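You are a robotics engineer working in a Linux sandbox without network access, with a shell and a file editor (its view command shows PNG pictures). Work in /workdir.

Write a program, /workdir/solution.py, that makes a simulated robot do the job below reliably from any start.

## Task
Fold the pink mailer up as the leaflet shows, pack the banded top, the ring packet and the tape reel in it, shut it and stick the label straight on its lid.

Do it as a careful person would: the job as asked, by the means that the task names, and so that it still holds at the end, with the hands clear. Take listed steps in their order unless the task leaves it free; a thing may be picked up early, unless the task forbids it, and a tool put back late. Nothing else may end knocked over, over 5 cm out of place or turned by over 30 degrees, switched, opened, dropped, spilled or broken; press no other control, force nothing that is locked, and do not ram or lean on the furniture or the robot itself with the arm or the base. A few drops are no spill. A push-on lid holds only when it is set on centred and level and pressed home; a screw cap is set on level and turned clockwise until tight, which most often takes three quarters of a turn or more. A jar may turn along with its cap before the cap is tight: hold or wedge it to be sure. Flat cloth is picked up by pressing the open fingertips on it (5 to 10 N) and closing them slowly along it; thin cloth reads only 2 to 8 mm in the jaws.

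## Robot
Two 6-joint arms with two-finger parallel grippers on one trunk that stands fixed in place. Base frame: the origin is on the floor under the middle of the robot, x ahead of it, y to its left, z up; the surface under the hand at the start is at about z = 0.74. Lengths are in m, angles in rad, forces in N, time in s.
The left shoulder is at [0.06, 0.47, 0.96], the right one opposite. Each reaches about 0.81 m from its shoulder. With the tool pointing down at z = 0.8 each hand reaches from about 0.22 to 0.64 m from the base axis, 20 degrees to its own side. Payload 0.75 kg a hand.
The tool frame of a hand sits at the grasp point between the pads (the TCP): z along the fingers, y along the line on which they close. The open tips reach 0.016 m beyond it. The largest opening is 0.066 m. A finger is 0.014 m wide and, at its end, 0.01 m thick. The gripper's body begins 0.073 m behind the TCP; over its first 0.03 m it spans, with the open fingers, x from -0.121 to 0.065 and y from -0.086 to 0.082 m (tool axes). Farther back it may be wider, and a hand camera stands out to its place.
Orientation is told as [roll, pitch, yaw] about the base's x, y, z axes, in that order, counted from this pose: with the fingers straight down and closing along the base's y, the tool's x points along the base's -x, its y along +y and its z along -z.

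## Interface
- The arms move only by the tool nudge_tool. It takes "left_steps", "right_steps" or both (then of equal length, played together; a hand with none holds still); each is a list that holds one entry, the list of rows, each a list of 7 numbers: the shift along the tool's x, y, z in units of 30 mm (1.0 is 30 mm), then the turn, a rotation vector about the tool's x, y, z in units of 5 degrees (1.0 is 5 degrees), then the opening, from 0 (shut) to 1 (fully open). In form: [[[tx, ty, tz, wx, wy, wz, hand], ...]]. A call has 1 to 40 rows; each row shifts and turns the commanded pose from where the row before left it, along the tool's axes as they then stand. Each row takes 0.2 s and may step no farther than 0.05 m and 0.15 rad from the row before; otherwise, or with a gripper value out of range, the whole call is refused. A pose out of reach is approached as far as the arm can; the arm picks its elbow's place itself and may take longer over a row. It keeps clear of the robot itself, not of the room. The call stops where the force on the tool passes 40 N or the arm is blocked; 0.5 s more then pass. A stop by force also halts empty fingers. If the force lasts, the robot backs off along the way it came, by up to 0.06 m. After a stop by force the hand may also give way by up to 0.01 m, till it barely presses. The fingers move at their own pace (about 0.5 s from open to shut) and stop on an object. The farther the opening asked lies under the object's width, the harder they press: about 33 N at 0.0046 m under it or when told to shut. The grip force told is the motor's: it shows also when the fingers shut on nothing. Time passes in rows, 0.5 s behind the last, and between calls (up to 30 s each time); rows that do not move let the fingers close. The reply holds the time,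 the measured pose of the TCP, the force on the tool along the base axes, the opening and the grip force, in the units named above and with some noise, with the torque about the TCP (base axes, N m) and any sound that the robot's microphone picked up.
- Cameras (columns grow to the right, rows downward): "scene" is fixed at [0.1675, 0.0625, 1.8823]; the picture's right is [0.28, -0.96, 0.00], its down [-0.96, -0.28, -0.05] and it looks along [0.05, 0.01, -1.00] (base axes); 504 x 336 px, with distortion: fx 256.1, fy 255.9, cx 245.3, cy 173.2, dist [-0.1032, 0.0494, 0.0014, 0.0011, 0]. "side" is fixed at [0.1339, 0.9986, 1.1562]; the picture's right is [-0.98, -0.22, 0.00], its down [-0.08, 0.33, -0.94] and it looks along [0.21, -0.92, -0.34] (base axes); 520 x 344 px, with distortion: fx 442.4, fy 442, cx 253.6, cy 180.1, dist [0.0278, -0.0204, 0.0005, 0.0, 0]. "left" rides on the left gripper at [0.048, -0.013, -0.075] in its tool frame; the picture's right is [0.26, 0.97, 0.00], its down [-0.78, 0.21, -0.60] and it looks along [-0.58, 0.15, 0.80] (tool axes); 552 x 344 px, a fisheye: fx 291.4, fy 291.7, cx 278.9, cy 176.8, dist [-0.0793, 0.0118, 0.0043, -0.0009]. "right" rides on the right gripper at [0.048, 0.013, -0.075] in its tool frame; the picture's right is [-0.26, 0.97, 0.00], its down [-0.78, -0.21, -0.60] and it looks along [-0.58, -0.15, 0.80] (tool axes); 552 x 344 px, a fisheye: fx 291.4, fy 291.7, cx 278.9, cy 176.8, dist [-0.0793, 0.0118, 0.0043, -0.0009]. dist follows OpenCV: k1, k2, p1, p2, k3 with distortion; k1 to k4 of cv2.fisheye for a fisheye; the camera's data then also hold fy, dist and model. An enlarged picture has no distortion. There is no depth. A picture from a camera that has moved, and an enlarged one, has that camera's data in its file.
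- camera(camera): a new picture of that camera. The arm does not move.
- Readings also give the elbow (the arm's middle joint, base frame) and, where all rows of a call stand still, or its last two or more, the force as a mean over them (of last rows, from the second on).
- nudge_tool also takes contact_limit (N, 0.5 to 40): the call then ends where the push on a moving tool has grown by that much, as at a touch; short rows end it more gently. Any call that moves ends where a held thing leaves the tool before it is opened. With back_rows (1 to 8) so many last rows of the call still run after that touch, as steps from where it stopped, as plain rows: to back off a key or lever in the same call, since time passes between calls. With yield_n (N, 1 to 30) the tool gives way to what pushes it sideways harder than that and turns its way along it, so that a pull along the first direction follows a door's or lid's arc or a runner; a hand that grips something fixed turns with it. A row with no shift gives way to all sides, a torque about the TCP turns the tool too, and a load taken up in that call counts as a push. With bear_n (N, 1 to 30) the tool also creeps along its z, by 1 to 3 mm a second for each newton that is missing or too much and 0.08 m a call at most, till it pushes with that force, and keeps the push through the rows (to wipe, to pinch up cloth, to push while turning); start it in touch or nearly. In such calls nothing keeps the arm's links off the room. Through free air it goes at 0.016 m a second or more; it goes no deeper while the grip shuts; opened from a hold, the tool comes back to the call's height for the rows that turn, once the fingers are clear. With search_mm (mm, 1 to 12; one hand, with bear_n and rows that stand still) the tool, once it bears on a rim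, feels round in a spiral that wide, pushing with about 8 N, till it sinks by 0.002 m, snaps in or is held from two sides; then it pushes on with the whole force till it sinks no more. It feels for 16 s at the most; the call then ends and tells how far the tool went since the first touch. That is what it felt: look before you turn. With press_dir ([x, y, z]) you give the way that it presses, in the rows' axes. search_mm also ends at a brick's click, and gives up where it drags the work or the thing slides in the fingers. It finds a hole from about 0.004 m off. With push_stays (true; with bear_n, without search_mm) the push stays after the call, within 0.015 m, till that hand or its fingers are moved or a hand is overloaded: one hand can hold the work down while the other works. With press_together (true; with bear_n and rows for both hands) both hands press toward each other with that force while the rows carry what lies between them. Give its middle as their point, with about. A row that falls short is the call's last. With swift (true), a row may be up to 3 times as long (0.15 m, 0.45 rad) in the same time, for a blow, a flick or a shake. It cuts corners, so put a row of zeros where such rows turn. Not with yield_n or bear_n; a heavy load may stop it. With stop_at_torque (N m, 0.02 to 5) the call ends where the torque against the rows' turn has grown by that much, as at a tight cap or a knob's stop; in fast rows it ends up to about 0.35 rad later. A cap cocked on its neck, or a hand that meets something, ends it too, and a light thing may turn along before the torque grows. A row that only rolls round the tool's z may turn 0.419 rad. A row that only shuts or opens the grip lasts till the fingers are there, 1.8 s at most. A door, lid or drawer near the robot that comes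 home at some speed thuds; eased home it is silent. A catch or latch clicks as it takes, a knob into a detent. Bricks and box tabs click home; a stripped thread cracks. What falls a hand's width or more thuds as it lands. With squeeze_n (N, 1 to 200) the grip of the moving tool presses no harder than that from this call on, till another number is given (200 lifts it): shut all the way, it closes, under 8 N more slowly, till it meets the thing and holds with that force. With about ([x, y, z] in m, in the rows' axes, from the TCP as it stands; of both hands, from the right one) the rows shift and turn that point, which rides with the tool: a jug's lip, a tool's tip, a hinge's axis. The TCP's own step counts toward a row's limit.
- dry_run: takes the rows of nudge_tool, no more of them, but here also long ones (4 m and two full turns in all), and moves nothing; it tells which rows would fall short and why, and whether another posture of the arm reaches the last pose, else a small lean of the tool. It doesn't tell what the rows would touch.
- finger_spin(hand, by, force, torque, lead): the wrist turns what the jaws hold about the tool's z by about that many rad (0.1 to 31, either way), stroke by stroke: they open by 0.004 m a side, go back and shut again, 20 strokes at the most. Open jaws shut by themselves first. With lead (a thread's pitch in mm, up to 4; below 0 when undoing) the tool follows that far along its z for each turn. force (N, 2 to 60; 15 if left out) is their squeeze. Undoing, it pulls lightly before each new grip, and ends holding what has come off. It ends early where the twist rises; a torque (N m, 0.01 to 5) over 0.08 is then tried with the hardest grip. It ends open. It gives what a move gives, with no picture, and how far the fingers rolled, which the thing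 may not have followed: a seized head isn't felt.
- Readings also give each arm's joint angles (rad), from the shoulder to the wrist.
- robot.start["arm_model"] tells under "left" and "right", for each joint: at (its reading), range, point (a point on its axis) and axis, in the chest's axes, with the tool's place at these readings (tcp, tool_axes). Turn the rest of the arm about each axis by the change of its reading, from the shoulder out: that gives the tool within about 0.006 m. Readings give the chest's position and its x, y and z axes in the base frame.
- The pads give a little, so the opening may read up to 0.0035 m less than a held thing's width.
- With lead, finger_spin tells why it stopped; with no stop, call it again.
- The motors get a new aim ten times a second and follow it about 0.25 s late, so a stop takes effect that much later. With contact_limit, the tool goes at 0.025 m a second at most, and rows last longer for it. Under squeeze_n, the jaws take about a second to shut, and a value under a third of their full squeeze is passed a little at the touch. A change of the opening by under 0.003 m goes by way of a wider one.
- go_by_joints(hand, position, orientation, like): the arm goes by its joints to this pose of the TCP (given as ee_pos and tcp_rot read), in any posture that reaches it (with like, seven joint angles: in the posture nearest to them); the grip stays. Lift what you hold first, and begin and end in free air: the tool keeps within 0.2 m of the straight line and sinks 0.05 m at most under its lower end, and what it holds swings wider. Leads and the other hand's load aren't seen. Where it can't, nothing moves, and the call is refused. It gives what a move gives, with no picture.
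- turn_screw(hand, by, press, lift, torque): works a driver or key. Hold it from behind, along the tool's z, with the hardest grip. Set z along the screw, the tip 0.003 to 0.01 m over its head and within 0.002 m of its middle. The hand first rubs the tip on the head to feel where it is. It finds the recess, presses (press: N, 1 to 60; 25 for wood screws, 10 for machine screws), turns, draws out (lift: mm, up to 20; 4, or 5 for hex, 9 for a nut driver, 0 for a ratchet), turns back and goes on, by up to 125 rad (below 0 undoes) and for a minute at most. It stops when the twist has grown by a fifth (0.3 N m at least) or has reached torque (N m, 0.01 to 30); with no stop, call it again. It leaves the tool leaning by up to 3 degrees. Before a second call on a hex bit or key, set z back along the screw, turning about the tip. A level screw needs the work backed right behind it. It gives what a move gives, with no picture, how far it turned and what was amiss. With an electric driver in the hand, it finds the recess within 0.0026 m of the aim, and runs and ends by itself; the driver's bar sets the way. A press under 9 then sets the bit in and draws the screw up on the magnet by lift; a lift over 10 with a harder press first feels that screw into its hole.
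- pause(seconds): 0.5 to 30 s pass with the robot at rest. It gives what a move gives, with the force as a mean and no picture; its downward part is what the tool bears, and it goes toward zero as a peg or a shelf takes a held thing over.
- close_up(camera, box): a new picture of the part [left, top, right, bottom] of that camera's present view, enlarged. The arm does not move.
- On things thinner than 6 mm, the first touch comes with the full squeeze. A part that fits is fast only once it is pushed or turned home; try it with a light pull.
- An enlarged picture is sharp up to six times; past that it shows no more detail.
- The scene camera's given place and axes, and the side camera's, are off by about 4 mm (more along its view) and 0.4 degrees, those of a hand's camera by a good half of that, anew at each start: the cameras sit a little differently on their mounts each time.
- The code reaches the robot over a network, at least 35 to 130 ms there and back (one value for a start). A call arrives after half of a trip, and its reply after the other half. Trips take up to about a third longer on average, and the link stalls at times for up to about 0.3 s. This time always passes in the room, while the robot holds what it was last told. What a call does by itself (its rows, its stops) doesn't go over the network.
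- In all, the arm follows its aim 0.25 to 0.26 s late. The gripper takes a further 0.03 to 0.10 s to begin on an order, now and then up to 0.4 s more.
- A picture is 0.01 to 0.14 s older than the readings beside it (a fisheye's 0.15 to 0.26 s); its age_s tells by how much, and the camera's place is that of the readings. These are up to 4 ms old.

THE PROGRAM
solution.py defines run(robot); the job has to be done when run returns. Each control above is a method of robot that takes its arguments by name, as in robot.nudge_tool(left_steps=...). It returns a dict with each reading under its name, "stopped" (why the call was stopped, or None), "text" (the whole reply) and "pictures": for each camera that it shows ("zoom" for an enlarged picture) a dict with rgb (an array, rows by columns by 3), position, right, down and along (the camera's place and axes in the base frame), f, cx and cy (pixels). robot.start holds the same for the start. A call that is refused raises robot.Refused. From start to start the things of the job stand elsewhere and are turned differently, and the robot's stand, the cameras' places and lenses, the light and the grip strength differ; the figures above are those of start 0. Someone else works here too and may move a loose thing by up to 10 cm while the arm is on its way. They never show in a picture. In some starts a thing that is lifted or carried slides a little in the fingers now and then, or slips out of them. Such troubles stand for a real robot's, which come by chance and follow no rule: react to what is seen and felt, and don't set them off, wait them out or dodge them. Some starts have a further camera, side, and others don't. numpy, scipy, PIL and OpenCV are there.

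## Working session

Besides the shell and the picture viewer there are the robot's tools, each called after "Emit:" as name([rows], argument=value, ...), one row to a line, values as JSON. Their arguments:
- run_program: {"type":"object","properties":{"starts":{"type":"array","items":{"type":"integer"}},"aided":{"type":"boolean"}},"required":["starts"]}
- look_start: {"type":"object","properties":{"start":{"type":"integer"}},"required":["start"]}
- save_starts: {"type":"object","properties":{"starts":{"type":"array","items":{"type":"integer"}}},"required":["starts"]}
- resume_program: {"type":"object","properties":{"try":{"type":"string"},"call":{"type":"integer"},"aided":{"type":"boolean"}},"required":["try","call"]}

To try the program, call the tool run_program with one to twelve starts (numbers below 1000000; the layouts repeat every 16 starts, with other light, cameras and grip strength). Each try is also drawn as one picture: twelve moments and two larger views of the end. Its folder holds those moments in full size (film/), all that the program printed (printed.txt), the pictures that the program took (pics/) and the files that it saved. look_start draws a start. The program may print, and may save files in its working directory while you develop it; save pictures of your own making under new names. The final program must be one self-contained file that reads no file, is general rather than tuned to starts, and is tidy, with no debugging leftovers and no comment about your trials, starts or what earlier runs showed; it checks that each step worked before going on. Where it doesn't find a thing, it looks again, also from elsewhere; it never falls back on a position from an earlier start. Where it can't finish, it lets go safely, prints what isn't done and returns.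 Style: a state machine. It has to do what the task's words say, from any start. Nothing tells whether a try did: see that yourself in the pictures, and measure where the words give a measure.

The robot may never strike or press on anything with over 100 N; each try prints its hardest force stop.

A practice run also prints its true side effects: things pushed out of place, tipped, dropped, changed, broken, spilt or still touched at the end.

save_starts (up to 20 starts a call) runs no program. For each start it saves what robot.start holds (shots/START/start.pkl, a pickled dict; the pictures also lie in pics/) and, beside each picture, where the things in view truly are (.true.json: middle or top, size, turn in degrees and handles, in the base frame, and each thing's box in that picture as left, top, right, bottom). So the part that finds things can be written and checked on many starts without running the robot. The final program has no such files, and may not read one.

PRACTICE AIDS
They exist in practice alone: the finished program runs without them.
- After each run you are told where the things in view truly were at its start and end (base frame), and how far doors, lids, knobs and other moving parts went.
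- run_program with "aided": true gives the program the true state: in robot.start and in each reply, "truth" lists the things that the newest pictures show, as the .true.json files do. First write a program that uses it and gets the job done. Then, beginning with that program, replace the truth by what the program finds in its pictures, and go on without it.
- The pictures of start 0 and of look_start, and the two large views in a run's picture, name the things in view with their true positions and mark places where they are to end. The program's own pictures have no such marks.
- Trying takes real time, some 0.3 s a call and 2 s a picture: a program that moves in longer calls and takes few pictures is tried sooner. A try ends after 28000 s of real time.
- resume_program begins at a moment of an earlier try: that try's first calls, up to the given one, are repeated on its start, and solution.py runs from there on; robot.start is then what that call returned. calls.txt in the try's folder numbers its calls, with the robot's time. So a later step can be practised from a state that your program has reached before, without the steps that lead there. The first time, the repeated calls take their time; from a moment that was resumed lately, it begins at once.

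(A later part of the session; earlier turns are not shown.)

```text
The mailer is packed, shut and labelled.

start 158: the program ran to its end; ended at 1098 s after 560 calls; force stops 1, the hardest at 42 N; side effects: none; picture: runs/116_start158/film.png
truly, at the start (base frame, m): pink mailer middle [0.318, 0.046, 0.741], turned -69.0 degrees; banded top middle [0.425, 0.42, 0.757], turned -86.0 degrees; pink mailer inside top [0.322, 0.048, 0.743], turned -69.0 degrees; ring packet middle [0.468, 0.588, 0.748], turned 168.0 degrees; tape reel middle [0.261, 0.298, 0.75], turned -71.0 degrees; label middle [0.324, -0.275, 0.815], turned -90.0 degrees; pink mailer front wall middle [0.239, 0.016, 0.741], turned to -0.0 degrees (shut 90.0, open 0.0); pink mailer right front ear middle [0.275, -0.078, 0.741], turned to -0.0 degrees (shut 90.0, open 0.0); pink mailer right outer wall middle [0.36, -0.066, 0.741], turned to -0.0 degrees (shut 90.0, open 0.0); small green board middle [0.355, 0.42, 0.744], turned -90.0 degrees; pink mailer back wall middle [0.399, 0.076, 0.741], turned to -0.0 degrees (shut 90.0, open 0.0); pink mailer right wall top middle [0.374, -0.104, 0.741], turned to 0.0 degrees (shut 90.0, open 0.0); pink mailer left front ear middle [0.204, 0.112, 0.741], turned to -0.0 degrees (shut 90.0, open 0.0); pink mailer right back ear middle [0.433, -0.019, 0.741], turned to 0.0 degrees (shut 90.0, open 0.0); pink mailer left outer wall middle [0.276, 0.159, 0.742], turned to 0.0 degrees (shut 90.0, open 0.0); pink mailer right inner wall middle [0.388, -0.14, 0.741], turned to 0.0 degrees (shut 90.0, open 0.0)
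truly, at the end (base frame, m): pink mailer middle [0.355, 0.052, 0.741], turned -95.0 degrees; banded top middle [0.359, 0.051, 0.751], turned -95.0 degrees; pink mailer inside top [0.359, 0.052, 0.743], turned -95.0 degrees; ring packet middle [0.358, 0.051, 0.768], turned -4.0 degrees; tape reel middle [0.359, 0.053, 0.784], turned 108.0 degrees; label middle [0.354, 0.029, 0.814], turned -95.0 degrees; pink mailer left wall top middle [0.362, 0.132, 0.814], turned to 90.6 degrees (shut 90.0, open 0.0); pink mailer left lid wing middle [0.364, 0.123, 0.786], turned to 90.7 degrees (shut 90.0, open 0.0); pink mailer left outer wall middle [0.362, 0.135, 0.778], turned to 89.6 degrees (shut 90.0, open 0.0); pink mailer left inner wall middle [0.362, 0.128, 0.779], turned to 88.8 degrees (shut 90.0, open 0.0); pink mailer left front ear middle [0.33, 0.135, 0.779], turned to 89.4 degrees (shut 90.0, open 0.0); pink mailer left back ear middle [0.389, 0.13, 0.776], turned to 89.4 degrees (shut 90.0, open 0.0); pink mailer lid middle [0.355, 0.052, 0.812], turned to 91.8 degrees (shut 90.0, open 0.0); pink mailer back wall middle [0.403, 0.048, 0.778], turned to 91.0 degrees (shut 90.0, open 0.0); pink mailer tuck flap middle [0.308, 0.056, 0.777], turned to 87.7 degrees (shut 90.0, open 0.0); pink mailer front wall middle [0.301, 0.057, 0.777], turned to 82.9 degrees (shut 90.0, open 0.0)
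truly, parts that move: pink mailer front wall turns from 90 (shut) to 0 (open) degrees: -0 at the start, -0 to 137.5 on the way, 82.9 at the end; pink mailer right front ear turns from 90 (shut) to 0 (open) degrees: -0 at the start, -3.6 to 158.2 on the way, 89.4 at the end; pink mailer right outer wall turns from 90 (shut) to 0 (open) degrees: -0 at the start, -2 to 90.3 on the way, 89.6 at the end; pink mailer back wall turns from 90 (shut) to 0 (open) degrees: -0 at the start, -0.6 to 92.8 on the way, 91 at the end; pink mailer right wall top turns from 90 (shut) to 0 (open) degrees: 0 at the start, -0.9 to 93.3 on the way, 89.8 at the end; pink mailer left front ear turns from 90 (shut) to 0 (open) degrees: -0 at the start, -3.6 to 158.2 on the way, 89.4 at the end; pink mailer right back ear turns from 90 (shut) to 0 (open) degrees: 0 at the start, -14.8 to 151.1 on the way, 89.4 at the end; pink mailer left outer wall turns from 90 (shut) to 0 (open) degrees: 0 at the start, -1.4 to 90.5 on the way, 89.6 at the end
The mailer is packed, shut and labelled.

start 159: the program ran to its end; ended at 1111 s after 538 calls; force stops 0; side effects: none; picture: runs/116_start159/film.png
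truly, at the start (base frame, m): pink mailer middle [0.36, 0.106, 0.741], turned -61.0 degrees; banded top middle [0.475, 0.413, 0.757], turned -85.0 degrees; pink mailer inside top [0.364, 0.107, 0.743], turned -61.0 degrees; ring packet middle [0.474, 0.567, 0.748], turned -56.0 degrees; tape reel middle [0.33, 0.386, 0.757], turned -89.0 degrees; label middle [0.374, -0.275, 0.815], turned -90.0 degrees; pink mailer right front ear middle [0.336, -0.024, 0.741], turned to -0.0 degrees (shut 90.0, open 0.0); pink mailer front wall middle [0.286, 0.064, 0.741], turned to 0.0 degrees (shut 90.0, open 0.0); pink mailer right outer wall middle [0.418, 0.001, 0.741], turned to -0.0 degrees (shut 90.0, open 0.0); pink mailer right wall top middle [0.438, -0.034, 0.741], turned to 0.0 degrees (shut 90.0, open 0.0); pink mailer left front ear middle [0.237, 0.154, 0.741], turned to -0.0 degrees (shut 90.0, open 0.0); pink mailer right inner wall middle [0.456, -0.068, 0.741], turned to 0.0 degrees (shut 90.0, open 0.0); small green board middle [0.405, 0.412, 0.744], turned -89.0 degrees; pink mailer right back ear middle [0.483, 0.057, 0.741], turned to 0.0 degrees (shut 90.0, open 0.0); pink mailer back wall middle [0.435, 0.147, 0.741], turned to -0.0 degrees (shut 90.0, open 0.0); pink mailer left outer wall middle [0.302, 0.211, 0.741], turned to -0.0 degrees (shut 90.0, open 0.0)
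truly, at the end (base frame, m): pink mailer middle [0.341, 0.057, 0.741], turned -101.0 degrees; banded top middle [0.347, 0.056, 0.751], turned -100.0 degrees; pink mailer inside top [0.345, 0.056, 0.743], turned -101.0 degrees; ring packet middle [0.345, 0.054, 0.768], turned 170.0 degrees; tape reel middle [0.346, 0.058, 0.784], turned -129.0 degrees; label middle [0.338, 0.034, 0.814], turned -100.0 degrees; pink mailer left wall top middle [0.356, 0.136, 0.814], turned to 90.6 degrees (shut 90.0, open 0.0); pink mailer left lid wing middle [0.357, 0.127, 0.786], turned to 89.2 degrees (shut 90.0, open 0.0); pink mailer left outer wall middle [0.356, 0.139, 0.778], turned to 89.6 degrees (shut 90.0, open 0.0); pink mailer left inner wall middle [0.355, 0.132, 0.779], turned to 88.8 degrees (shut 90.0, open 0.0); pink mailer left front ear middle [0.324, 0.141, 0.779], turned to 89.5 degrees (shut 90.0, open 0.0); pink mailer left back ear middle [0.382, 0.131, 0.776], turned to 89.4 degrees (shut 90.0, open 0.0); pink mailer lid middle [0.341, 0.057, 0.812], turned to 91.8 degrees (shut 90.0, open 0.0); pink mailer back wall middle [0.388, 0.048, 0.778], turned to 91.0 degrees (shut 90.0, open 0.0); pink mailer tuck flap middle [0.295, 0.065, 0.777], turned to 87.7 degrees (shut 90.0, open 0.0); pink mailer front wall middle [0.288, 0.067, 0.777], turned to 83.0 degrees (shut 90.0, open 0.0)
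truly, parts that move: pink mailer right front ear turns from 90 (shut) to 0 (open) degrees: -0 at the start, -5.4 to 159.5 on the way, 89.5 at the end; pink mailer front wall turns from 90 (shut) to 0 (open) degrees: 0 at the start, 0 to 138.8 on the way, 83 at the end; pink mailer right outer wall turns from 90 (shut) to 0 (open) degrees: -0 at the start, -1.5 to 90.3 on the way, 89.6 at the end; pink mailer right wall top turns from 90 (shut) to 0 (open) degrees: 0 at the start, -2.4 to 91.2 on the way, 90.7 at the end; pink mailer left front ear turns from 90 (shut) to 0 (open) degrees: -0 at the start, -5.4 to 157.1 on the way, 89.5 at the end; pink mailer right inner wall turns from 90 (shut) to 0 (open) degrees: 0 at the start, -0.1 to 110.4 on the way, 88.8 at the end; pink mailer right back ear turns from 90 (shut) to 0 (open) degrees: 0 at the start, -14.6 to 148.4 on the way, 89.4 at the end; pink mailer back wall turns from 90 (shut) to 0 (open) degrees: -0 at the start, -0.6 to 92.8 on the way, 91 at the end
The mailer is packed, shut and labelled.

start 160: the program ran to its end; ended at 1042 s after 511 calls; force stops 0; side effects: none; picture: runs/116_start160/film.png
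truly, at the start (base frame, m): pink mailer middle [0.26, 0.005, 0.741], turned -114.0 degrees; banded top middle [0.398, 0.374, 0.757], turned -94.0 degrees; pink mailer inside top [0.264, 0.003, 0.743], turned -114.0 degrees; ring packet middle [0.309, 0.486, 0.748], turned 176.0 degrees; tape reel middle [0.251, 0.37, 0.757], turned -98.0 degrees; label middle [0.276, -0.337, 0.815], turned -91.0 degrees; small green board middle [0.329, 0.384, 0.744], turned -98.0 degrees; pink mailer left inner wall middle [0.342, 0.186, 0.741], turned to 0.0 degrees (shut 90.0, open 0.0); pink mailer back wall middle [0.339, -0.03, 0.741], turned to -0.0 degrees (shut 90.0, open 0.0); pink mailer left wall top middle [0.326, 0.151, 0.741], turned to 0.0 degrees (shut 90.0, open 0.0); pink mailer right back ear middle [0.296, -0.122, 0.741], turned to 0.0 degrees (shut 90.0, open 0.0); pink mailer left back ear middle [0.379, 0.063, 0.741], turned to 0.0 degrees (shut 90.0, open 0.0); pink mailer right outer wall middle [0.211, -0.105, 0.741], turned to -0.0 degrees (shut 90.0, open 0.0); pink mailer front wall middle [0.183, 0.04, 0.741], turned to -0.0 degrees (shut 90.0, open 0.0); pink mailer left outer wall middle [0.309, 0.115, 0.741], turned to -0.0 degrees (shut 90.0, open 0.0); pink mailer lid middle [0.415, -0.064, 0.741], turned to -0.0 degrees (shut 90.0, open 0.0)
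truly, at the end (base frame, m): pink mailer middle [0.34, 0.036, 0.741], turned -97.0 degrees; banded top middle [0.345, 0.036, 0.751], turned -97.0 degrees; pink mailer inside top [0.344, 0.035, 0.743], turned -97.0 degrees; ring packet middle [0.343, 0.037, 0.768], turned -9.0 degrees; tape reel middle [0.343, 0.038, 0.784], turned -123.0 degrees; label middle [0.338, 0.013, 0.814], turned -98.0 degrees; pink mailer left wall top middle [0.35, 0.115, 0.814], turned to 91.3 degrees (shut 90.0, open 0.0); pink mailer left lid wing middle [0.352, 0.106, 0.786], turned to 91.6 degrees (shut 90.0, open 0.0); pink mailer left outer wall middle [0.351, 0.119, 0.778], turned to 89.6 degrees (shut 90.0, open 0.0); pink mailer left inner wall middle [0.35, 0.111, 0.779], turned to 88.2 degrees (shut 90.0, open 0.0); pink mailer left front ear middle [0.319, 0.119, 0.779], turned to 89.7 degrees (shut 90.0, open 0.0); pink mailer left back ear middle [0.377, 0.112, 0.776], turned to 89.4 degrees (shut 90.0, open 0.0); pink mailer lid middle [0.34, 0.036, 0.812], turned to 91.7 degrees (shut 90.0, open 0.0); label feeder middle [0.316, -0.337, 0.777], turned -92.0 degrees; pink mailer back wall middle [0.388, 0.029, 0.778], turned to 91.0 degrees (shut 90.0, open 0.0); pink mailer tuck flap middle [0.294, 0.042, 0.777], turned to 87.7 degrees (shut 90.0, open 0.0)
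truly, parts that move: pink mailer left inner wall turns from 90 (shut) to 0 (open) degrees: 0 at the start, 0 to 110.3 on the way, 88.2 at the end; pink mailer back wall turns from 90 (shut) to 0 (open) degrees: -0 at the start, -0.7 to 92.8 on the way, 91 at the end; pink mailer left wall top turns from 90 (shut) to 0 (open) degrees: 0 at the start, -1.1 to 91.8 on the way, 91.3 at the end; pink mailer right back ear turns from 90 (shut) to 0 (open) degrees: 0 at the start, -14 to 149.8 on the way, 89.4 at the end; pink mailer left back ear turns from 90 (shut) to 0 (open) degrees: 0 at the start, -14 to 146.2 on the way, 89.4 at the end; pink mailer right outer wall turns from 90 (shut) to 0 (open) degrees: -0 at the start, -2.1 to 90.2 on the way, 89.7 at the end; pink mailer front wall turns from 90 (shut) to 0 (open) degrees: -0 at the start, -0 to 138.1 on the way, 83.2 at the end; pink mailer left outer wall turns from 90 (shut) to 0 (open) degrees: -0 at the start, -1.4 to 90.5 on the way, 89.6 at the end
The mailer is packed, shut and labelled.

start 161: the program ran to its end; ended at 1062 s after 543 calls; force stops 0; side effects: none; picture: runs/116_start161/film.png
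truly, at the start (base frame, m): pink mailer middle [0.307, 0.043, 0.741], turned -75.0 degrees; banded top middle [0.45, 0.558, 0.748], turned 163.0 degrees; pink mailer inside top [0.311, 0.044, 0.743], turned -75.0 degrees; ring packet middle [0.35, 0.44, 0.757], turned -98.0 degrees; tape reel middle [0.263, 0.293, 0.75], turned 0.0 degrees; label middle [0.329, -0.308, 0.815], turned -92.0 degrees; pink mailer front wall middle [0.225, 0.022, 0.741], turned to -0.0 degrees (shut 90.0, open 0.0); pink mailer right front ear middle [0.252, -0.076, 0.741], turned to -0.0 degrees (shut 90.0, open 0.0); pink mailer right outer wall middle [0.337, -0.073, 0.741], turned to -0.0 degrees (shut 90.0, open 0.0); pink mailer back wall middle [0.39, 0.065, 0.741], turned to -0.0 degrees (shut 90.0, open 0.0); pink mailer left front ear middle [0.2, 0.12, 0.741], turned to -0.0 degrees (shut 90.0, open 0.0); pink mailer left outer wall middle [0.277, 0.159, 0.742], turned to 0.0 degrees (shut 90.0, open 0.0); pink mailer right back ear middle [0.414, -0.034, 0.741], turned to 0.0 degrees (shut 90.0, open 0.0); pink mailer right wall top middle [0.348, -0.111, 0.741], turned to 0.0 degrees (shut 90.0, open 0.0); pink mailer left back ear middle [0.362, 0.163, 0.741], turned to 0.0 degrees (shut 90.0, open 0.0); pink mailer left wall top middle [0.266, 0.198, 0.742], turned to -0.0 degrees (shut 90.0, open 0.0)
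truly, at the end (base frame, m): pink mailer middle [0.334, 0.024, 0.741], turned -97.0 degrees; banded top middle [0.337, 0.025, 0.751], turned 83.0 degrees; pink mailer inside top [0.338, 0.024, 0.743], turned -97.0 degrees; ring packet middle [0.338, 0.023, 0.768], turned 172.0 degrees; tape reel middle [0.339, 0.024, 0.784], turned 175.0 degrees; label middle [0.332, 0.001, 0.814], turned -96.0 degrees; pink mailer left wall top middle [0.344, 0.104, 0.814], turned to 94.2 degrees (shut 90.0, open 0.0); pink mailer left lid wing middle [0.346, 0.094, 0.786], turned to 92.6 degrees (shut 90.0, open 0.0); pink mailer left outer wall middle [0.344, 0.107, 0.778], turned to 89.6 degrees (shut 90.0, open 0.0); pink mailer left inner wall middle [0.343, 0.1, 0.778], turned to 85.2 degrees (shut 90.0, open 0.0); pink mailer left back ear middle [0.37, 0.101, 0.776], turned to 89.4 degrees (shut 90.0, open 0.0); pink mailer left front ear middle [0.313, 0.108, 0.778], turned to 89.4 degrees (shut 90.0, open 0.0); pink mailer lid middle [0.334, 0.024, 0.812], turned to 91.8 degrees (shut 90.0, open 0.0); pink mailer back wall middle [0.382, 0.019, 0.778], turned to 90.9 degrees (shut 90.0, open 0.0); pink mailer tuck flap middle [0.288, 0.03, 0.777], turned to 87.7 degrees (shut 90.0, open 0.0); pink mailer front wall middle [0.282, 0.031, 0.777], turned to 84.4 degrees (shut 90.0, open 0.0)
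truly, parts that move: pink mailer front wall turns from 90 (shut) to 0 (open) degrees: -0 at the start, -0 to 139.9 on the way, 84.4 at the end; pink mailer right front ear turns from 90 (shut) to 0 (open) degrees: -0 at the start, -6.7 to 159.7 on the way, 89.7 at the end; pink mailer right outer wall turns from 90 (shut) to 0 (open) degrees: -0 at the start, -2.5 to 90.3 on the way, 89.6 at the end; pink mailer back wall turns from 90 (shut) to 0 (open) degrees: -0 at the start, -0.7 to 91.1 on the way, 90.9 at the end; pink mailer left front ear turns from 90 (shut) to 0 (open) degrees: -0 at the start, -6.7 to 157.7 on the way, 89.4 at the end; pink mailer left outer wall turns from 90 (shut) to 0 (open) degrees: 0 at the start, -0.1 to 90.5 on the way, 89.6 at the end; pink mailer right back ear turns from 90 (shut) to 0 (open) degrees: 0 at the start, -13.1 to 147.2 on the way, 89.4 at the end; pink mailer right wall top turns from 90 (shut) to 0 (open) degrees: 0 at the start, -3.6 to 91.4 on the way, 89.6 at the end
The mailer is packed, shut and labelled.

start 162: the program ran to its end; ended at 1088 s after 513 calls; force stops 0; side effects: none; picture: runs/116_start162/film.png
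truly, at the start (base frame, m): pink mailer middle [0.247, -0.004, 0.741], turned -64.0 degrees; banded top middle [0.423, 0.333, 0.757], turned -91.0 degrees; pink mailer inside top [0.251, -0.002, 0.743], turned -64.0 degrees; ring packet middle [0.35, 0.36, 0.757], turned -103.0 degrees; tape reel middle [0.276, 0.321, 0.757], turned -95.0 degrees; label middle [0.275, -0.375, 0.815], turned -90.0 degrees; small green board middle [0.353, 0.339, 0.744], turned -95.0 degrees; pink mailer right outer wall middle [0.299, -0.112, 0.741], turned to -0.0 degrees (shut 90.0, open 0.0); pink mailer right back ear middle [0.367, -0.059, 0.741], turned to 0.0 degrees (shut 90.0, open 0.0); pink mailer back wall middle [0.324, 0.034, 0.741], turned to -0.0 degrees (shut 90.0, open 0.0); pink mailer right front ear middle [0.216, -0.132, 0.741], turned to -0.0 degrees (shut 90.0, open 0.0); pink mailer right wall top middle [0.316, -0.148, 0.741], turned to 0.0 degrees (shut 90.0, open 0.0); pink mailer left lid wing middle [0.355, 0.158, 0.741], turned to 0.0 degrees (shut 90.0, open 0.0); pink mailer front wall middle [0.17, -0.041, 0.741], turned to -0.0 degrees (shut 90.0, open 0.0); pink mailer right inner wall middle [0.333, -0.183, 0.741], turned to 0.0 degrees (shut 90.0, open 0.0); pink mailer right lid wing middle [0.441, -0.019, 0.741], turned to 0.0 degrees (shut 90.0, open 0.0)
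truly, at the end (base frame, m): pink mailer middle [0.354, 0.02, 0.741], turned -93.0 degrees; banded top middle [0.36, 0.02, 0.751], turned -92.0 degrees; pink mailer inside top [0.358, 0.02, 0.743], turned -93.0 degrees; ring packet middle [0.36, 0.017, 0.768], turned 178.0 degrees; tape reel middle [0.357, 0.022, 0.784], turned -129.0 degrees; label middle [0.356, -0.001, 0.814], turned -90.0 degrees; pink mailer left wall top middle [0.358, 0.1, 0.814], turned to 92.9 degrees (shut 90.0, open 0.0); pink mailer left outer wall middle [0.358, 0.104, 0.778], turned to 89.6 degrees (shut 90.0, open 0.0); pink mailer left lid wing middle [0.361, 0.089, 0.786], turned to 95.7 degrees (shut 90.0, open 0.0); pink mailer left inner wall middle [0.358, 0.097, 0.779], turned to 86.5 degrees (shut 90.0, open 0.0); pink mailer left back ear middle [0.385, 0.099, 0.776], turned to 89.4 degrees (shut 90.0, open 0.0); pink mailer lid middle [0.354, 0.02, 0.812], turned to 91.8 degrees (shut 90.0, open 0.0); label feeder middle [0.315, -0.375, 0.777], turned -90.0 degrees; small green board middle [0.353, 0.339, 0.744], turned -95.0 degrees; pink mailer front wall middle [0.305, 0.023, 0.778], turned to 89.1 degrees (shut 90.0, open 0.0); pink mailer tuck flap middle [0.308, 0.023, 0.777], turned to 87.9 degrees (shut 90.0, open 0.0)
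truly, parts that move: pink mailer right outer wall turns from 90 (shut) to 0 (open) degrees: -0 at the start, -1.9 to 90 on the way, 89.6 at the end; pink mailer right back ear turns from 90 (shut) to 0 (open) degrees: 0 at the start, -19 to 148.9 on the way, 89.4 at the end; pink mailer back wall turns from 90 (shut) to 0 (open) degrees: -0 at the start, -0.7 to 92.8 on the way, 91 at the end; pink mailer right front ear turns from 90 (shut) to 0 (open) degrees: -0 at the start, -6.7 to 160.5 on the way, 89.6 at the end; pink mailer right wall top turns from 90 (shut) to 0 (open) degrees: 0 at the start, -0.6 to 94.9 on the way, 93.7 at the end; pink mailer left lid wing turns from 90 (shut) to 0 (open) degrees: 0 at the start, -15.1 to 166.9 on the way, 95.7 at the end; pink mailer front wall turns from 90 (shut) to 0 (open) degrees: -0 at the start, -0 to 139.8 on the way, 89.1 at the end; pink mailer right inner wall turns from 90 (shut) to 0 (open) degrees: 0 at the start, -0.1 to 110.1 on the way, 85.7 at the end
The mailer is packed, shut and labelled.

start 163: the program ran to its end; ended at 1034 s after 499 calls; force stops 0; side effects: none; picture: runs/116_start163/film.png
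truly, at the start (base frame, m): pink mailer middle [0.327, -0.014, 0.741], turned -125.0 degrees; banded top middle [0.421, 0.355, 0.757], turned -90.0 degrees; pink mailer inside top [0.33, -0.016, 0.743], turned -125.0 degrees; ring packet middle [0.439, 0.491, 0.748], turned -4.0 degrees; tape reel middle [0.275, 0.341, 0.757], turned -94.0 degrees; label middle [0.325, -0.325, 0.815], turned -90.0 degrees; pink mailer back wall middle [0.397, -0.063, 0.741], turned to -0.0 degrees (shut 90.0, open 0.0); pink mailer front wall middle [0.257, 0.035, 0.741], turned to -0.0 degrees (shut 90.0, open 0.0); pink mailer left outer wall middle [0.396, 0.084, 0.741], turned to -0.0 degrees (shut 90.0, open 0.0); pink mailer left back ear middle [0.454, 0.021, 0.741], turned to 0.0 degrees (shut 90.0, open 0.0); pink mailer right back ear middle [0.337, -0.145, 0.741], turned to 0.0 degrees (shut 90.0, open 0.0); pink mailer right outer wall middle [0.258, -0.112, 0.741], turned to -0.0 degrees (shut 90.0, open 0.0); pink mailer left front ear middle [0.317, 0.118, 0.741], turned to -0.0 degrees (shut 90.0, open 0.0); pink mailer left wall top middle [0.419, 0.117, 0.741], turned to 0.0 degrees (shut 90.0, open 0.0); pink mailer lid middle [0.466, -0.111, 0.741], turned to -0.0 degrees (shut 90.0, open 0.0); pink mailer right front ear middle [0.2, -0.048, 0.741], turned to -0.0 degrees (shut 90.0, open 0.0)
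truly, at the end (base frame, m): pink mailer middle [0.353, 0.03, 0.741], turned -94.0 degrees; banded top middle [0.359, 0.031, 0.751], turned -93.0 degrees; pink mailer inside top [0.357, 0.029, 0.743], turned -94.0 degrees; ring packet middle [0.358, 0.028, 0.768], turned 177.0 degrees; tape reel middle [0.358, 0.032, 0.784], turned -113.0 degrees; label middle [0.355, 0.008, 0.814], turned -93.0 degrees; pink mailer left wall top middle [0.359, 0.11, 0.814], turned to 93.7 degrees (shut 90.0, open 0.0); pink mailer left lid wing middle [0.361, 0.101, 0.786], turned to 91.1 degrees (shut 90.0, open 0.0); pink mailer left outer wall middle [0.359, 0.113, 0.778], turned to 89.6 degrees (shut 90.0, open 0.0); pink mailer left inner wall middle [0.359, 0.106, 0.778], turned to 85.7 degrees (shut 90.0, open 0.0); pink mailer left front ear middle [0.331, 0.112, 0.777], turned to 89.4 degrees (shut 90.0, open 0.0); pink mailer left back ear middle [0.386, 0.108, 0.776], turned to 89.4 degrees (shut 90.0, open 0.0); pink mailer lid middle [0.354, 0.03, 0.812], turned to 91.7 degrees (shut 90.0, open 0.0); small green board middle [0.352, 0.36, 0.744], turned -94.0 degrees; pink mailer front wall middle [0.304, 0.033, 0.778], turned to 88.9 degrees (shut 90.0, open 0.0); pink mailer tuck flap middle [0.307, 0.033, 0.777], turned to 87.9 degrees (shut 90.0, open 0.0)
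truly, parts that move: pink mailer back wall turns from 90 (shut) to 0 (open) degrees: -0 at the start, -0.6 to 92.8 on the way, 91 at the end; pink mailer front wall turns from 90 (shut) to 0 (open) degrees: -0 at the start, -0 to 140.5 on the way, 88.9 at the end; pink mailer left outer wall turns from 90 (shut) to 0 (open) degrees: -0 at the start, -1 to 90.5 on the way, 89.6 at the end; pink mailer left back ear turns from 90 (shut) to 0 (open) degrees: 0 at the start, -14.2 to 148.6 on the way, 89.4 at the end; pink mailer right back ear turns from 90 (shut) to 0 (open) degrees: 0 at the start, -14.2 to 149.1 on the way, 89.4 at the end; pink mailer right outer wall turns from 90 (shut) to 0 (open) degrees: -0 at the start, -2.2 to 90.3 on the way, 89.6 at the end; pink mailer left front ear turns from 90 (shut) to 0 (open) degrees: -0 at the start, -7.9 to 159.6 on the way, 89.4 at the end; pink mailer left wall top turns from 90 (shut) to 0 (open) degrees: 0 at the start, -1.4 to 94.7 on the way, 93.7 at the end
The mailer is packed, shut and labelled.

start 164: the program ran to its end; ended at 1152 s after 525 calls; force stops 0; side effects: none; picture: runs/116_start164/film.png
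truly, at the start (base frame, m): pink mailer middle [0.295, -0.067, 0.741], turned -112.0 degrees; banded top middle [0.434, 0.316, 0.757], turned -83.0 degrees; pink mailer inside top [0.298, -0.068, 0.743], turned -112.0 degrees; ring packet middle [0.358, 0.332, 0.757], turned -95.0 degrees; tape reel middle [0.291, 0.283, 0.757], turned -87.0 degrees; label middle [0.329, -0.437, 0.815], turned -89.0 degrees; pink mailer left inner wall middle [0.37, 0.117, 0.741], turned to 0.0 degrees (shut 90.0, open 0.0); pink mailer left wall top middle [0.355, 0.081, 0.741], turned to 0.0 degrees (shut 90.0, open 0.0); small green board middle [0.364, 0.312, 0.744], turned -87.0 degrees; pink mailer left outer wall middle [0.34, 0.044, 0.741], turned to -0.0 degrees (shut 90.0, open 0.0); pink mailer left front ear middle [0.255, 0.059, 0.741], turned to -0.0 degrees (shut 90.0, open 0.0); pink mailer front wall middle [0.216, -0.035, 0.741], turned to -0.0 degrees (shut 90.0, open 0.0); pink mailer back wall middle [0.374, -0.099, 0.741], turned to -0.0 degrees (shut 90.0, open 0.0); pink mailer left back ear middle [0.411, -0.004, 0.741], turned to 0.0 degrees (shut 90.0, open 0.0); pink mailer right outer wall middle [0.249, -0.178, 0.741], turned to -0.0 degrees (shut 90.0, open 0.0); pink mailer right front ear middle [0.179, -0.129, 0.741], turned to -0.0 degrees (shut 90.0, open 0.0)
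truly, at the end (base frame, m): pink mailer middle [0.352, 0.023, 0.741], turned -98.0 degrees; banded top middle [0.361, 0.023, 0.751], turned 83.0 degrees; pink mailer inside top [0.356, 0.022, 0.743], turned -98.0 degrees; ring packet middle [0.361, 0.02, 0.768], turned 172.0 degrees; tape reel middle [0.359, 0.021, 0.784], turned 115.0 degrees; label middle [0.352, -0.001, 0.814], turned -97.0 degrees; pink mailer left wall top middle [0.363, 0.102, 0.814], turned to 93.7 degrees (shut 90.0, open 0.0); pink mailer left lid wing middle [0.364, 0.092, 0.786], turned to 93.6 degrees (shut 90.0, open 0.0); pink mailer left outer wall middle [0.363, 0.106, 0.778], turned to 89.6 degrees (shut 90.0, open 0.0); pink mailer left inner wall middle [0.362, 0.098, 0.778], turned to 85.7 degrees (shut 90.0, open 0.0); pink mailer left front ear middle [0.335, 0.106, 0.777], turned to 89.4 degrees (shut 90.0, open 0.0); pink mailer left back ear middle [0.389, 0.098, 0.776], turned to 89.4 degrees (shut 90.0, open 0.0); pink mailer lid middle [0.352, 0.023, 0.812], turned to 91.7 degrees (shut 90.0, open 0.0); small green board middle [0.364, 0.312, 0.744], turned -87.0 degrees; label feeder middle [0.369, -0.436, 0.777], turned -89.0 degrees; pink mailer back wall middle [0.4, 0.016, 0.778], turned to 91.0 degrees (shut 90.0, open 0.0)
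truly, parts that move: pink mailer left inner wall turns from 90 (shut) to 0 (open) degrees: 0 at the start, 0 to 110.3 on the way, 85.7 at the end; pink mailer left wall top turns from 90 (shut) to 0 (open) degrees: 0 at the start, -3.7 to 94.5 on the way, 93.7 at the end; pink mailer left outer wall turns from 90 (shut) to 0 (open) degrees: -0 at the start, -1.2 to 90.5 on the way, 89.6 at the end; pink mailer left front ear turns from 90 (shut) to 0 (open) degrees: -0 at the start, -6.5 to 158.6 on the way, 89.4 at the end; pink mailer front wall turns from 90 (shut) to 0 (open) degrees: -0 at the start, -0 to 139.4 on the way, 89.2 at the end; pink mailer back wall turns from 90 (shut) to 0 (open) degrees: -0 at the start, -0.6 to 92.8 on the way, 91 at the end; pink mailer left back ear turns from 90 (shut) to 0 (open) degrees: 0 at the start, -21.2 to 145.8 on the way, 89.4 at the end; pink mailer right outer wall turns from 90 (shut) to 0 (open) degrees: -0 at the start, -0.9 to 90.2 on the way, 89.6 at the end
The mailer is packed, shut and labelled.

start 165: the program ran to its end; ended at 1069 s after 516 calls; force stops 0; side effects: none; picture: runs/116_start165/film.png
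truly, at the start (base frame, m): pink mailer middle [0.334, 0.048, 0.741], turned -101.0 degrees; banded top middle [0.448, 0.372, 0.757], turned -83.0 degrees; pink mailer inside top [0.338, 0.047, 0.743], turned -101.0 degrees; ring packet middle [0.372, 0.389, 0.757], turned -95.0 degrees; tape reel middle [0.304, 0.341, 0.757], turned -87.0 degrees; label middle [0.324, -0.325, 0.815], turned -90.0 degrees; pink mailer left inner wall middle [0.373, 0.243, 0.741], turned to 0.0 degrees (shut 90.0, open 0.0); pink mailer right front ear middle [0.232, -0.035, 0.741], turned to -0.0 degrees (shut 90.0, open 0.0); small green board middle [0.378, 0.369, 0.744], turned -87.0 degrees; pink mailer right outer wall middle [0.31, -0.07, 0.741], turned to -0.0 degrees (shut 90.0, open 0.0); pink mailer front wall middle [0.25, 0.065, 0.741], turned to -0.0 degrees (shut 90.0, open 0.0); pink mailer left wall top middle [0.365, 0.205, 0.741], turned to 0.0 degrees (shut 90.0, open 0.0); pink mailer right wall top middle [0.302, -0.109, 0.741], turned to 0.0 degrees (shut 90.0, open 0.0); pink mailer right back ear middle [0.396, -0.068, 0.741], turned to 0.0 degrees (shut 90.0, open 0.0); pink mailer left outer wall middle [0.357, 0.166, 0.741], turned to -0.0 degrees (shut 90.0, open 0.0); pink mailer back wall middle [0.418, 0.031, 0.741], turned to -0.0 degrees (shut 90.0, open 0.0)
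truly, at the end (base frame, m): pink mailer middle [0.348, 0.046, 0.741], turned -93.0 degrees; banded top middle [0.353, 0.048, 0.751], turned -92.0 degrees; pink mailer inside top [0.352, 0.046, 0.743], turned -93.0 degrees; ring packet middle [0.351, 0.045, 0.768], turned 177.0 degrees; tape reel middle [0.352, 0.045, 0.784], turned -153.0 degrees; label middle [0.347, 0.024, 0.814], turned -92.0 degrees; pink mailer left wall top middle [0.351, 0.127, 0.814], turned to 94.7 degrees (shut 90.0, open 0.0); pink mailer left lid wing middle [0.354, 0.117, 0.786], turned to 91.5 degrees (shut 90.0, open 0.0); pink mailer left outer wall middle [0.352, 0.13, 0.778], turned to 89.7 degrees (shut 90.0, open 0.0); pink mailer left front ear middle [0.321, 0.128, 0.778], turned to 89.4 degrees (shut 90.0, open 0.0); pink mailer left inner wall middle [0.351, 0.123, 0.778], turned to 84.7 degrees (shut 90.0, open 0.0); pink mailer left back ear middle [0.378, 0.125, 0.776], turned to 89.4 degrees (shut 90.0, open 0.0); pink mailer lid middle [0.348, 0.046, 0.812], turned to 91.7 degrees (shut 90.0, open 0.0); small green board middle [0.378, 0.369, 0.744], turned -87.0 degrees; pink mailer tuck flap middle [0.301, 0.049, 0.777], turned to 87.8 degrees (shut 90.0, open 0.0); pink mailer back wall middle [0.396, 0.044, 0.778], turned to 91.0 degrees (shut 90.0, open 0.0)
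truly, parts that move: pink mailer left inner wall turns from 90 (shut) to 0 (open) degrees: 0 at the start, 0 to 110.9 on the way, 84.7 at the end; pink mailer right front ear turns from 90 (shut) to 0 (open) degrees: -0 at the start, -9.2 to 158.8 on the way, 89.8 at the end; pink mailer right outer wall turns from 90 (shut) to 0 (open) degrees: -0 at the start, -1.1 to 90.3 on the way, 89.6 at the end; pink mailer front wall turns from 90 (shut) to 0 (open) degrees: -0 at the start, -0 to 141.1 on the way, 84.6 at the end; pink mailer left wall top turns from 90 (shut) to 0 (open) degrees: 0 at the start, -3.4 to 95 on the way, 94.7 at the end; pink mailer right wall top turns from 90 (shut) to 0 (open) degrees: 0 at the start, -1.6 to 93 on the way, 89.5 at the end; pink mailer right back ear turns from 90 (shut) to 0 (open) degrees: 0 at the start, -12.9 to 150.5 on the way, 89.4 at the end; pink mailer left outer wall turns from 90 (shut) to 0 (open) degrees: -0 at the start, -0.1 to 90.5 on the way, 89.7 at the end
The mailer is packed, shut and labelled.

start 166: the program ran to its end; ended at 1062 s after 510 calls; force stops 0; side effects: none; picture: runs/116_start166/film.png
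truly, at the start (base frame, m): pink mailer middle [0.382, -0.034, 0.741], turned -126.0 degrees; banded top middle [0.478, 0.328, 0.757], turned -102.0 degrees; pink mailer inside top [0.386, -0.036, 0.743], turned -126.0 degrees; ring packet middle [0.412, 0.368, 0.757], turned -114.0 degrees; tape reel middle [0.332, 0.345, 0.757], turned -106.0 degrees; label middle [0.324, -0.375, 0.815], turned -90.0 degrees; small green board middle [0.411, 0.348, 0.744], turned -106.0 degrees; pink mailer left front ear middle [0.374, 0.098, 0.741], turned to -0.0 degrees (shut 90.0, open 0.0); pink mailer left inner wall middle [0.499, 0.127, 0.741], turned to 0.0 degrees (shut 90.0, open 0.0); pink mailer left wall top middle [0.476, 0.095, 0.741], turned to 0.0 degrees (shut 90.0, open 0.0); pink mailer left outer wall middle [0.453, 0.063, 0.741], turned to -0.0 degrees (shut 90.0, open 0.0); pink mailer right front ear middle [0.255, -0.066, 0.741], turned to -0.0 degrees (shut 90.0, open 0.0); pink mailer front wall middle [0.313, 0.016, 0.741], turned to -0.0 degrees (shut 90.0, open 0.0); pink mailer right outer wall middle [0.312, -0.131, 0.741], turned to -0.0 degrees (shut 90.0, open 0.0); pink mailer right wall top middle [0.288, -0.163, 0.741], turned to 0.0 degrees (shut 90.0, open 0.0); pink mailer right inner wall middle [0.265, -0.194, 0.741], turned to 0.0 degrees (shut 90.0, open 0.0)
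truly, at the end (base frame, m): pink mailer middle [0.354, 0.024, 0.741], turned -93.0 degrees; banded top middle [0.362, 0.025, 0.751], turned -92.0 degrees; pink mailer inside top [0.358, 0.023, 0.743], turned -93.0 degrees; ring packet middle [0.36, 0.022, 0.768], turned 177.0 degrees; tape reel middle [0.358, 0.024, 0.784], turned -154.0 degrees; label middle [0.354, 0.001, 0.814], turned -92.0 degrees; pink mailer left wall top middle [0.358, 0.104, 0.814], turned to 94.5 degrees (shut 90.0, open 0.0); pink mailer left lid wing middle [0.361, 0.095, 0.786], turned to 91.3 degrees (shut 90.0, open 0.0); pink mailer left outer wall middle [0.359, 0.107, 0.778], turned to 89.7 degrees (shut 90.0, open 0.0); pink mailer left inner wall middle [0.358, 0.1, 0.778], turned to 84.9 degrees (shut 90.0, open 0.0); pink mailer left front ear middle [0.328, 0.105, 0.778], turned to 89.4 degrees (shut 90.0, open 0.0); pink mailer left back ear middle [0.385, 0.102, 0.776], turned to 89.4 degrees (shut 90.0, open 0.0); pink mailer lid middle [0.355, 0.024, 0.812], turned to 91.7 degrees (shut 90.0, open 0.0); label feeder middle [0.365, -0.375, 0.777], turned -90.0 degrees; small green board middle [0.411, 0.348, 0.744], turned -106.0 degrees; pink mailer back wall middle [0.403, 0.021, 0.778], turned to 91.0 degrees (shut 90.0, open 0.0)
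truly, parts that move: pink mailer left front ear turns from 90 (shut) to 0 (open) degrees: -0 at the start, -6.8 to 159.1 on the way, 89.4 at the end; pink mailer left inner wall turns from 90 (shut) to 0 (open) degrees: 0 at the start, 0 to 111.2 on the way, 84.9 at the end; pink mailer left wall top turns from 90 (shut) to 0 (open) degrees: 0 at the start, -3.6 to 94.8 on the way, 94.5 at the end; pink mailer left outer wall turns from 90 (shut) to 0 (open) degrees: -0 at the start, -0.6 to 90.5 on the way, 89.7 at the end; pink mailer right front ear turns from 90 (shut) to 0 (open) degrees: -0 at the start, -6.8 to 158.3 on the way, 89.4 at the end; pink mailer front wall turns from 90 (shut) to 0 (open) degrees: -0 at the start, -0 to 139.9 on the way, 84.7 at the end; pink mailer right outer wall turns from 90 (shut) to 0 (open) degrees: -0 at the start, -0.8 to 90.4 on the way, 89.6 at the end; pink mailer right wall top turns from 90 (shut) to 0 (open) degrees: 0 at the start, -2.3 to 94.7 on the way, 94.2 at the end
The mailer is packed, shut and labelled.
```

```bash
cd /workdir; ls runs/116_start155 runs/116_start155/film; cat runs/116_start155/printed.txt | tail -20; tail -40 runs/116_start155/calls.txt | cut -c1-220; ls runs/116_start155/pics | tail -20
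```

```text
runs/116_start155:
calls.txt
film
film.png
pics
printed.txt
solution.py

runs/116_start155/film:
00_0s.png
01_32s.png
02_63s.png
03_100s.png
04_155s.png
05_221s.png
06_392s.png
07_546s.png
08_712s.png
09_837s.png
10_978s.png
11_1095s.png
Not done: shut the lid.
482 993.9 s nudge_tool
483 995.6 s go_by_joints
484 999.4 s go_by_joints
485 999.4 s close_up
486 999.9 s close_up
487 1001.8 s go_by_joints
488 1010.4 s nudge_tool
489 1019.0 s nudge_tool
490 1027.7 s nudge_tool
491 1036.3 s nudge_tool
492 1037.8 s nudge_tool
493 1039.8 s go_by_joints
494 1039.8 s close_up
495 1040.3 s close_up
496 1040.4 s close_up
497 1043.1 s go_by_joints
498 1044.7 s nudge_tool
499 1044.8 s camera
500 1047.3 s go_by_joints
501 1049.5 s nudge_tool
502 1050.3 s nudge_tool
503 1059.0 s nudge_tool
504 1061.0 s nudge_tool
505 1063.4 s nudge_tool
506 1065.1 s go_by_joints
507 1065.2 s close_up
508 1067.8 s go_by_joints
509 1069.4 s nudge_tool
510 1069.5 s camera
511 1072.0 s go_by_joints
512 1074.2 s nudge_tool
513 1075.1 s nudge_tool
514 1083.8 s nudge_tool
515 1086.5 s nudge_tool
516 1089.0 s nudge_tool
517 1090.7 s go_by_joints
518 1090.8 s close_up
519 1093.7 s go_by_joints
520 1095.3 s nudge_tool
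521 1095.4 s camera
538_zoom.json
538_zoom.png
539_zoom.json
539_zoom.png
548_zoom.json
548_zoom.png
549_zoom.json
549_zoom.png
550_zoom.json
550_zoom.png
553_left.json
553_left.png
561_zoom.json
561_zoom.png
564_left.json
564_left.png
572_zoom.json
572_zoom.png
576_left.json
576_left.png
```

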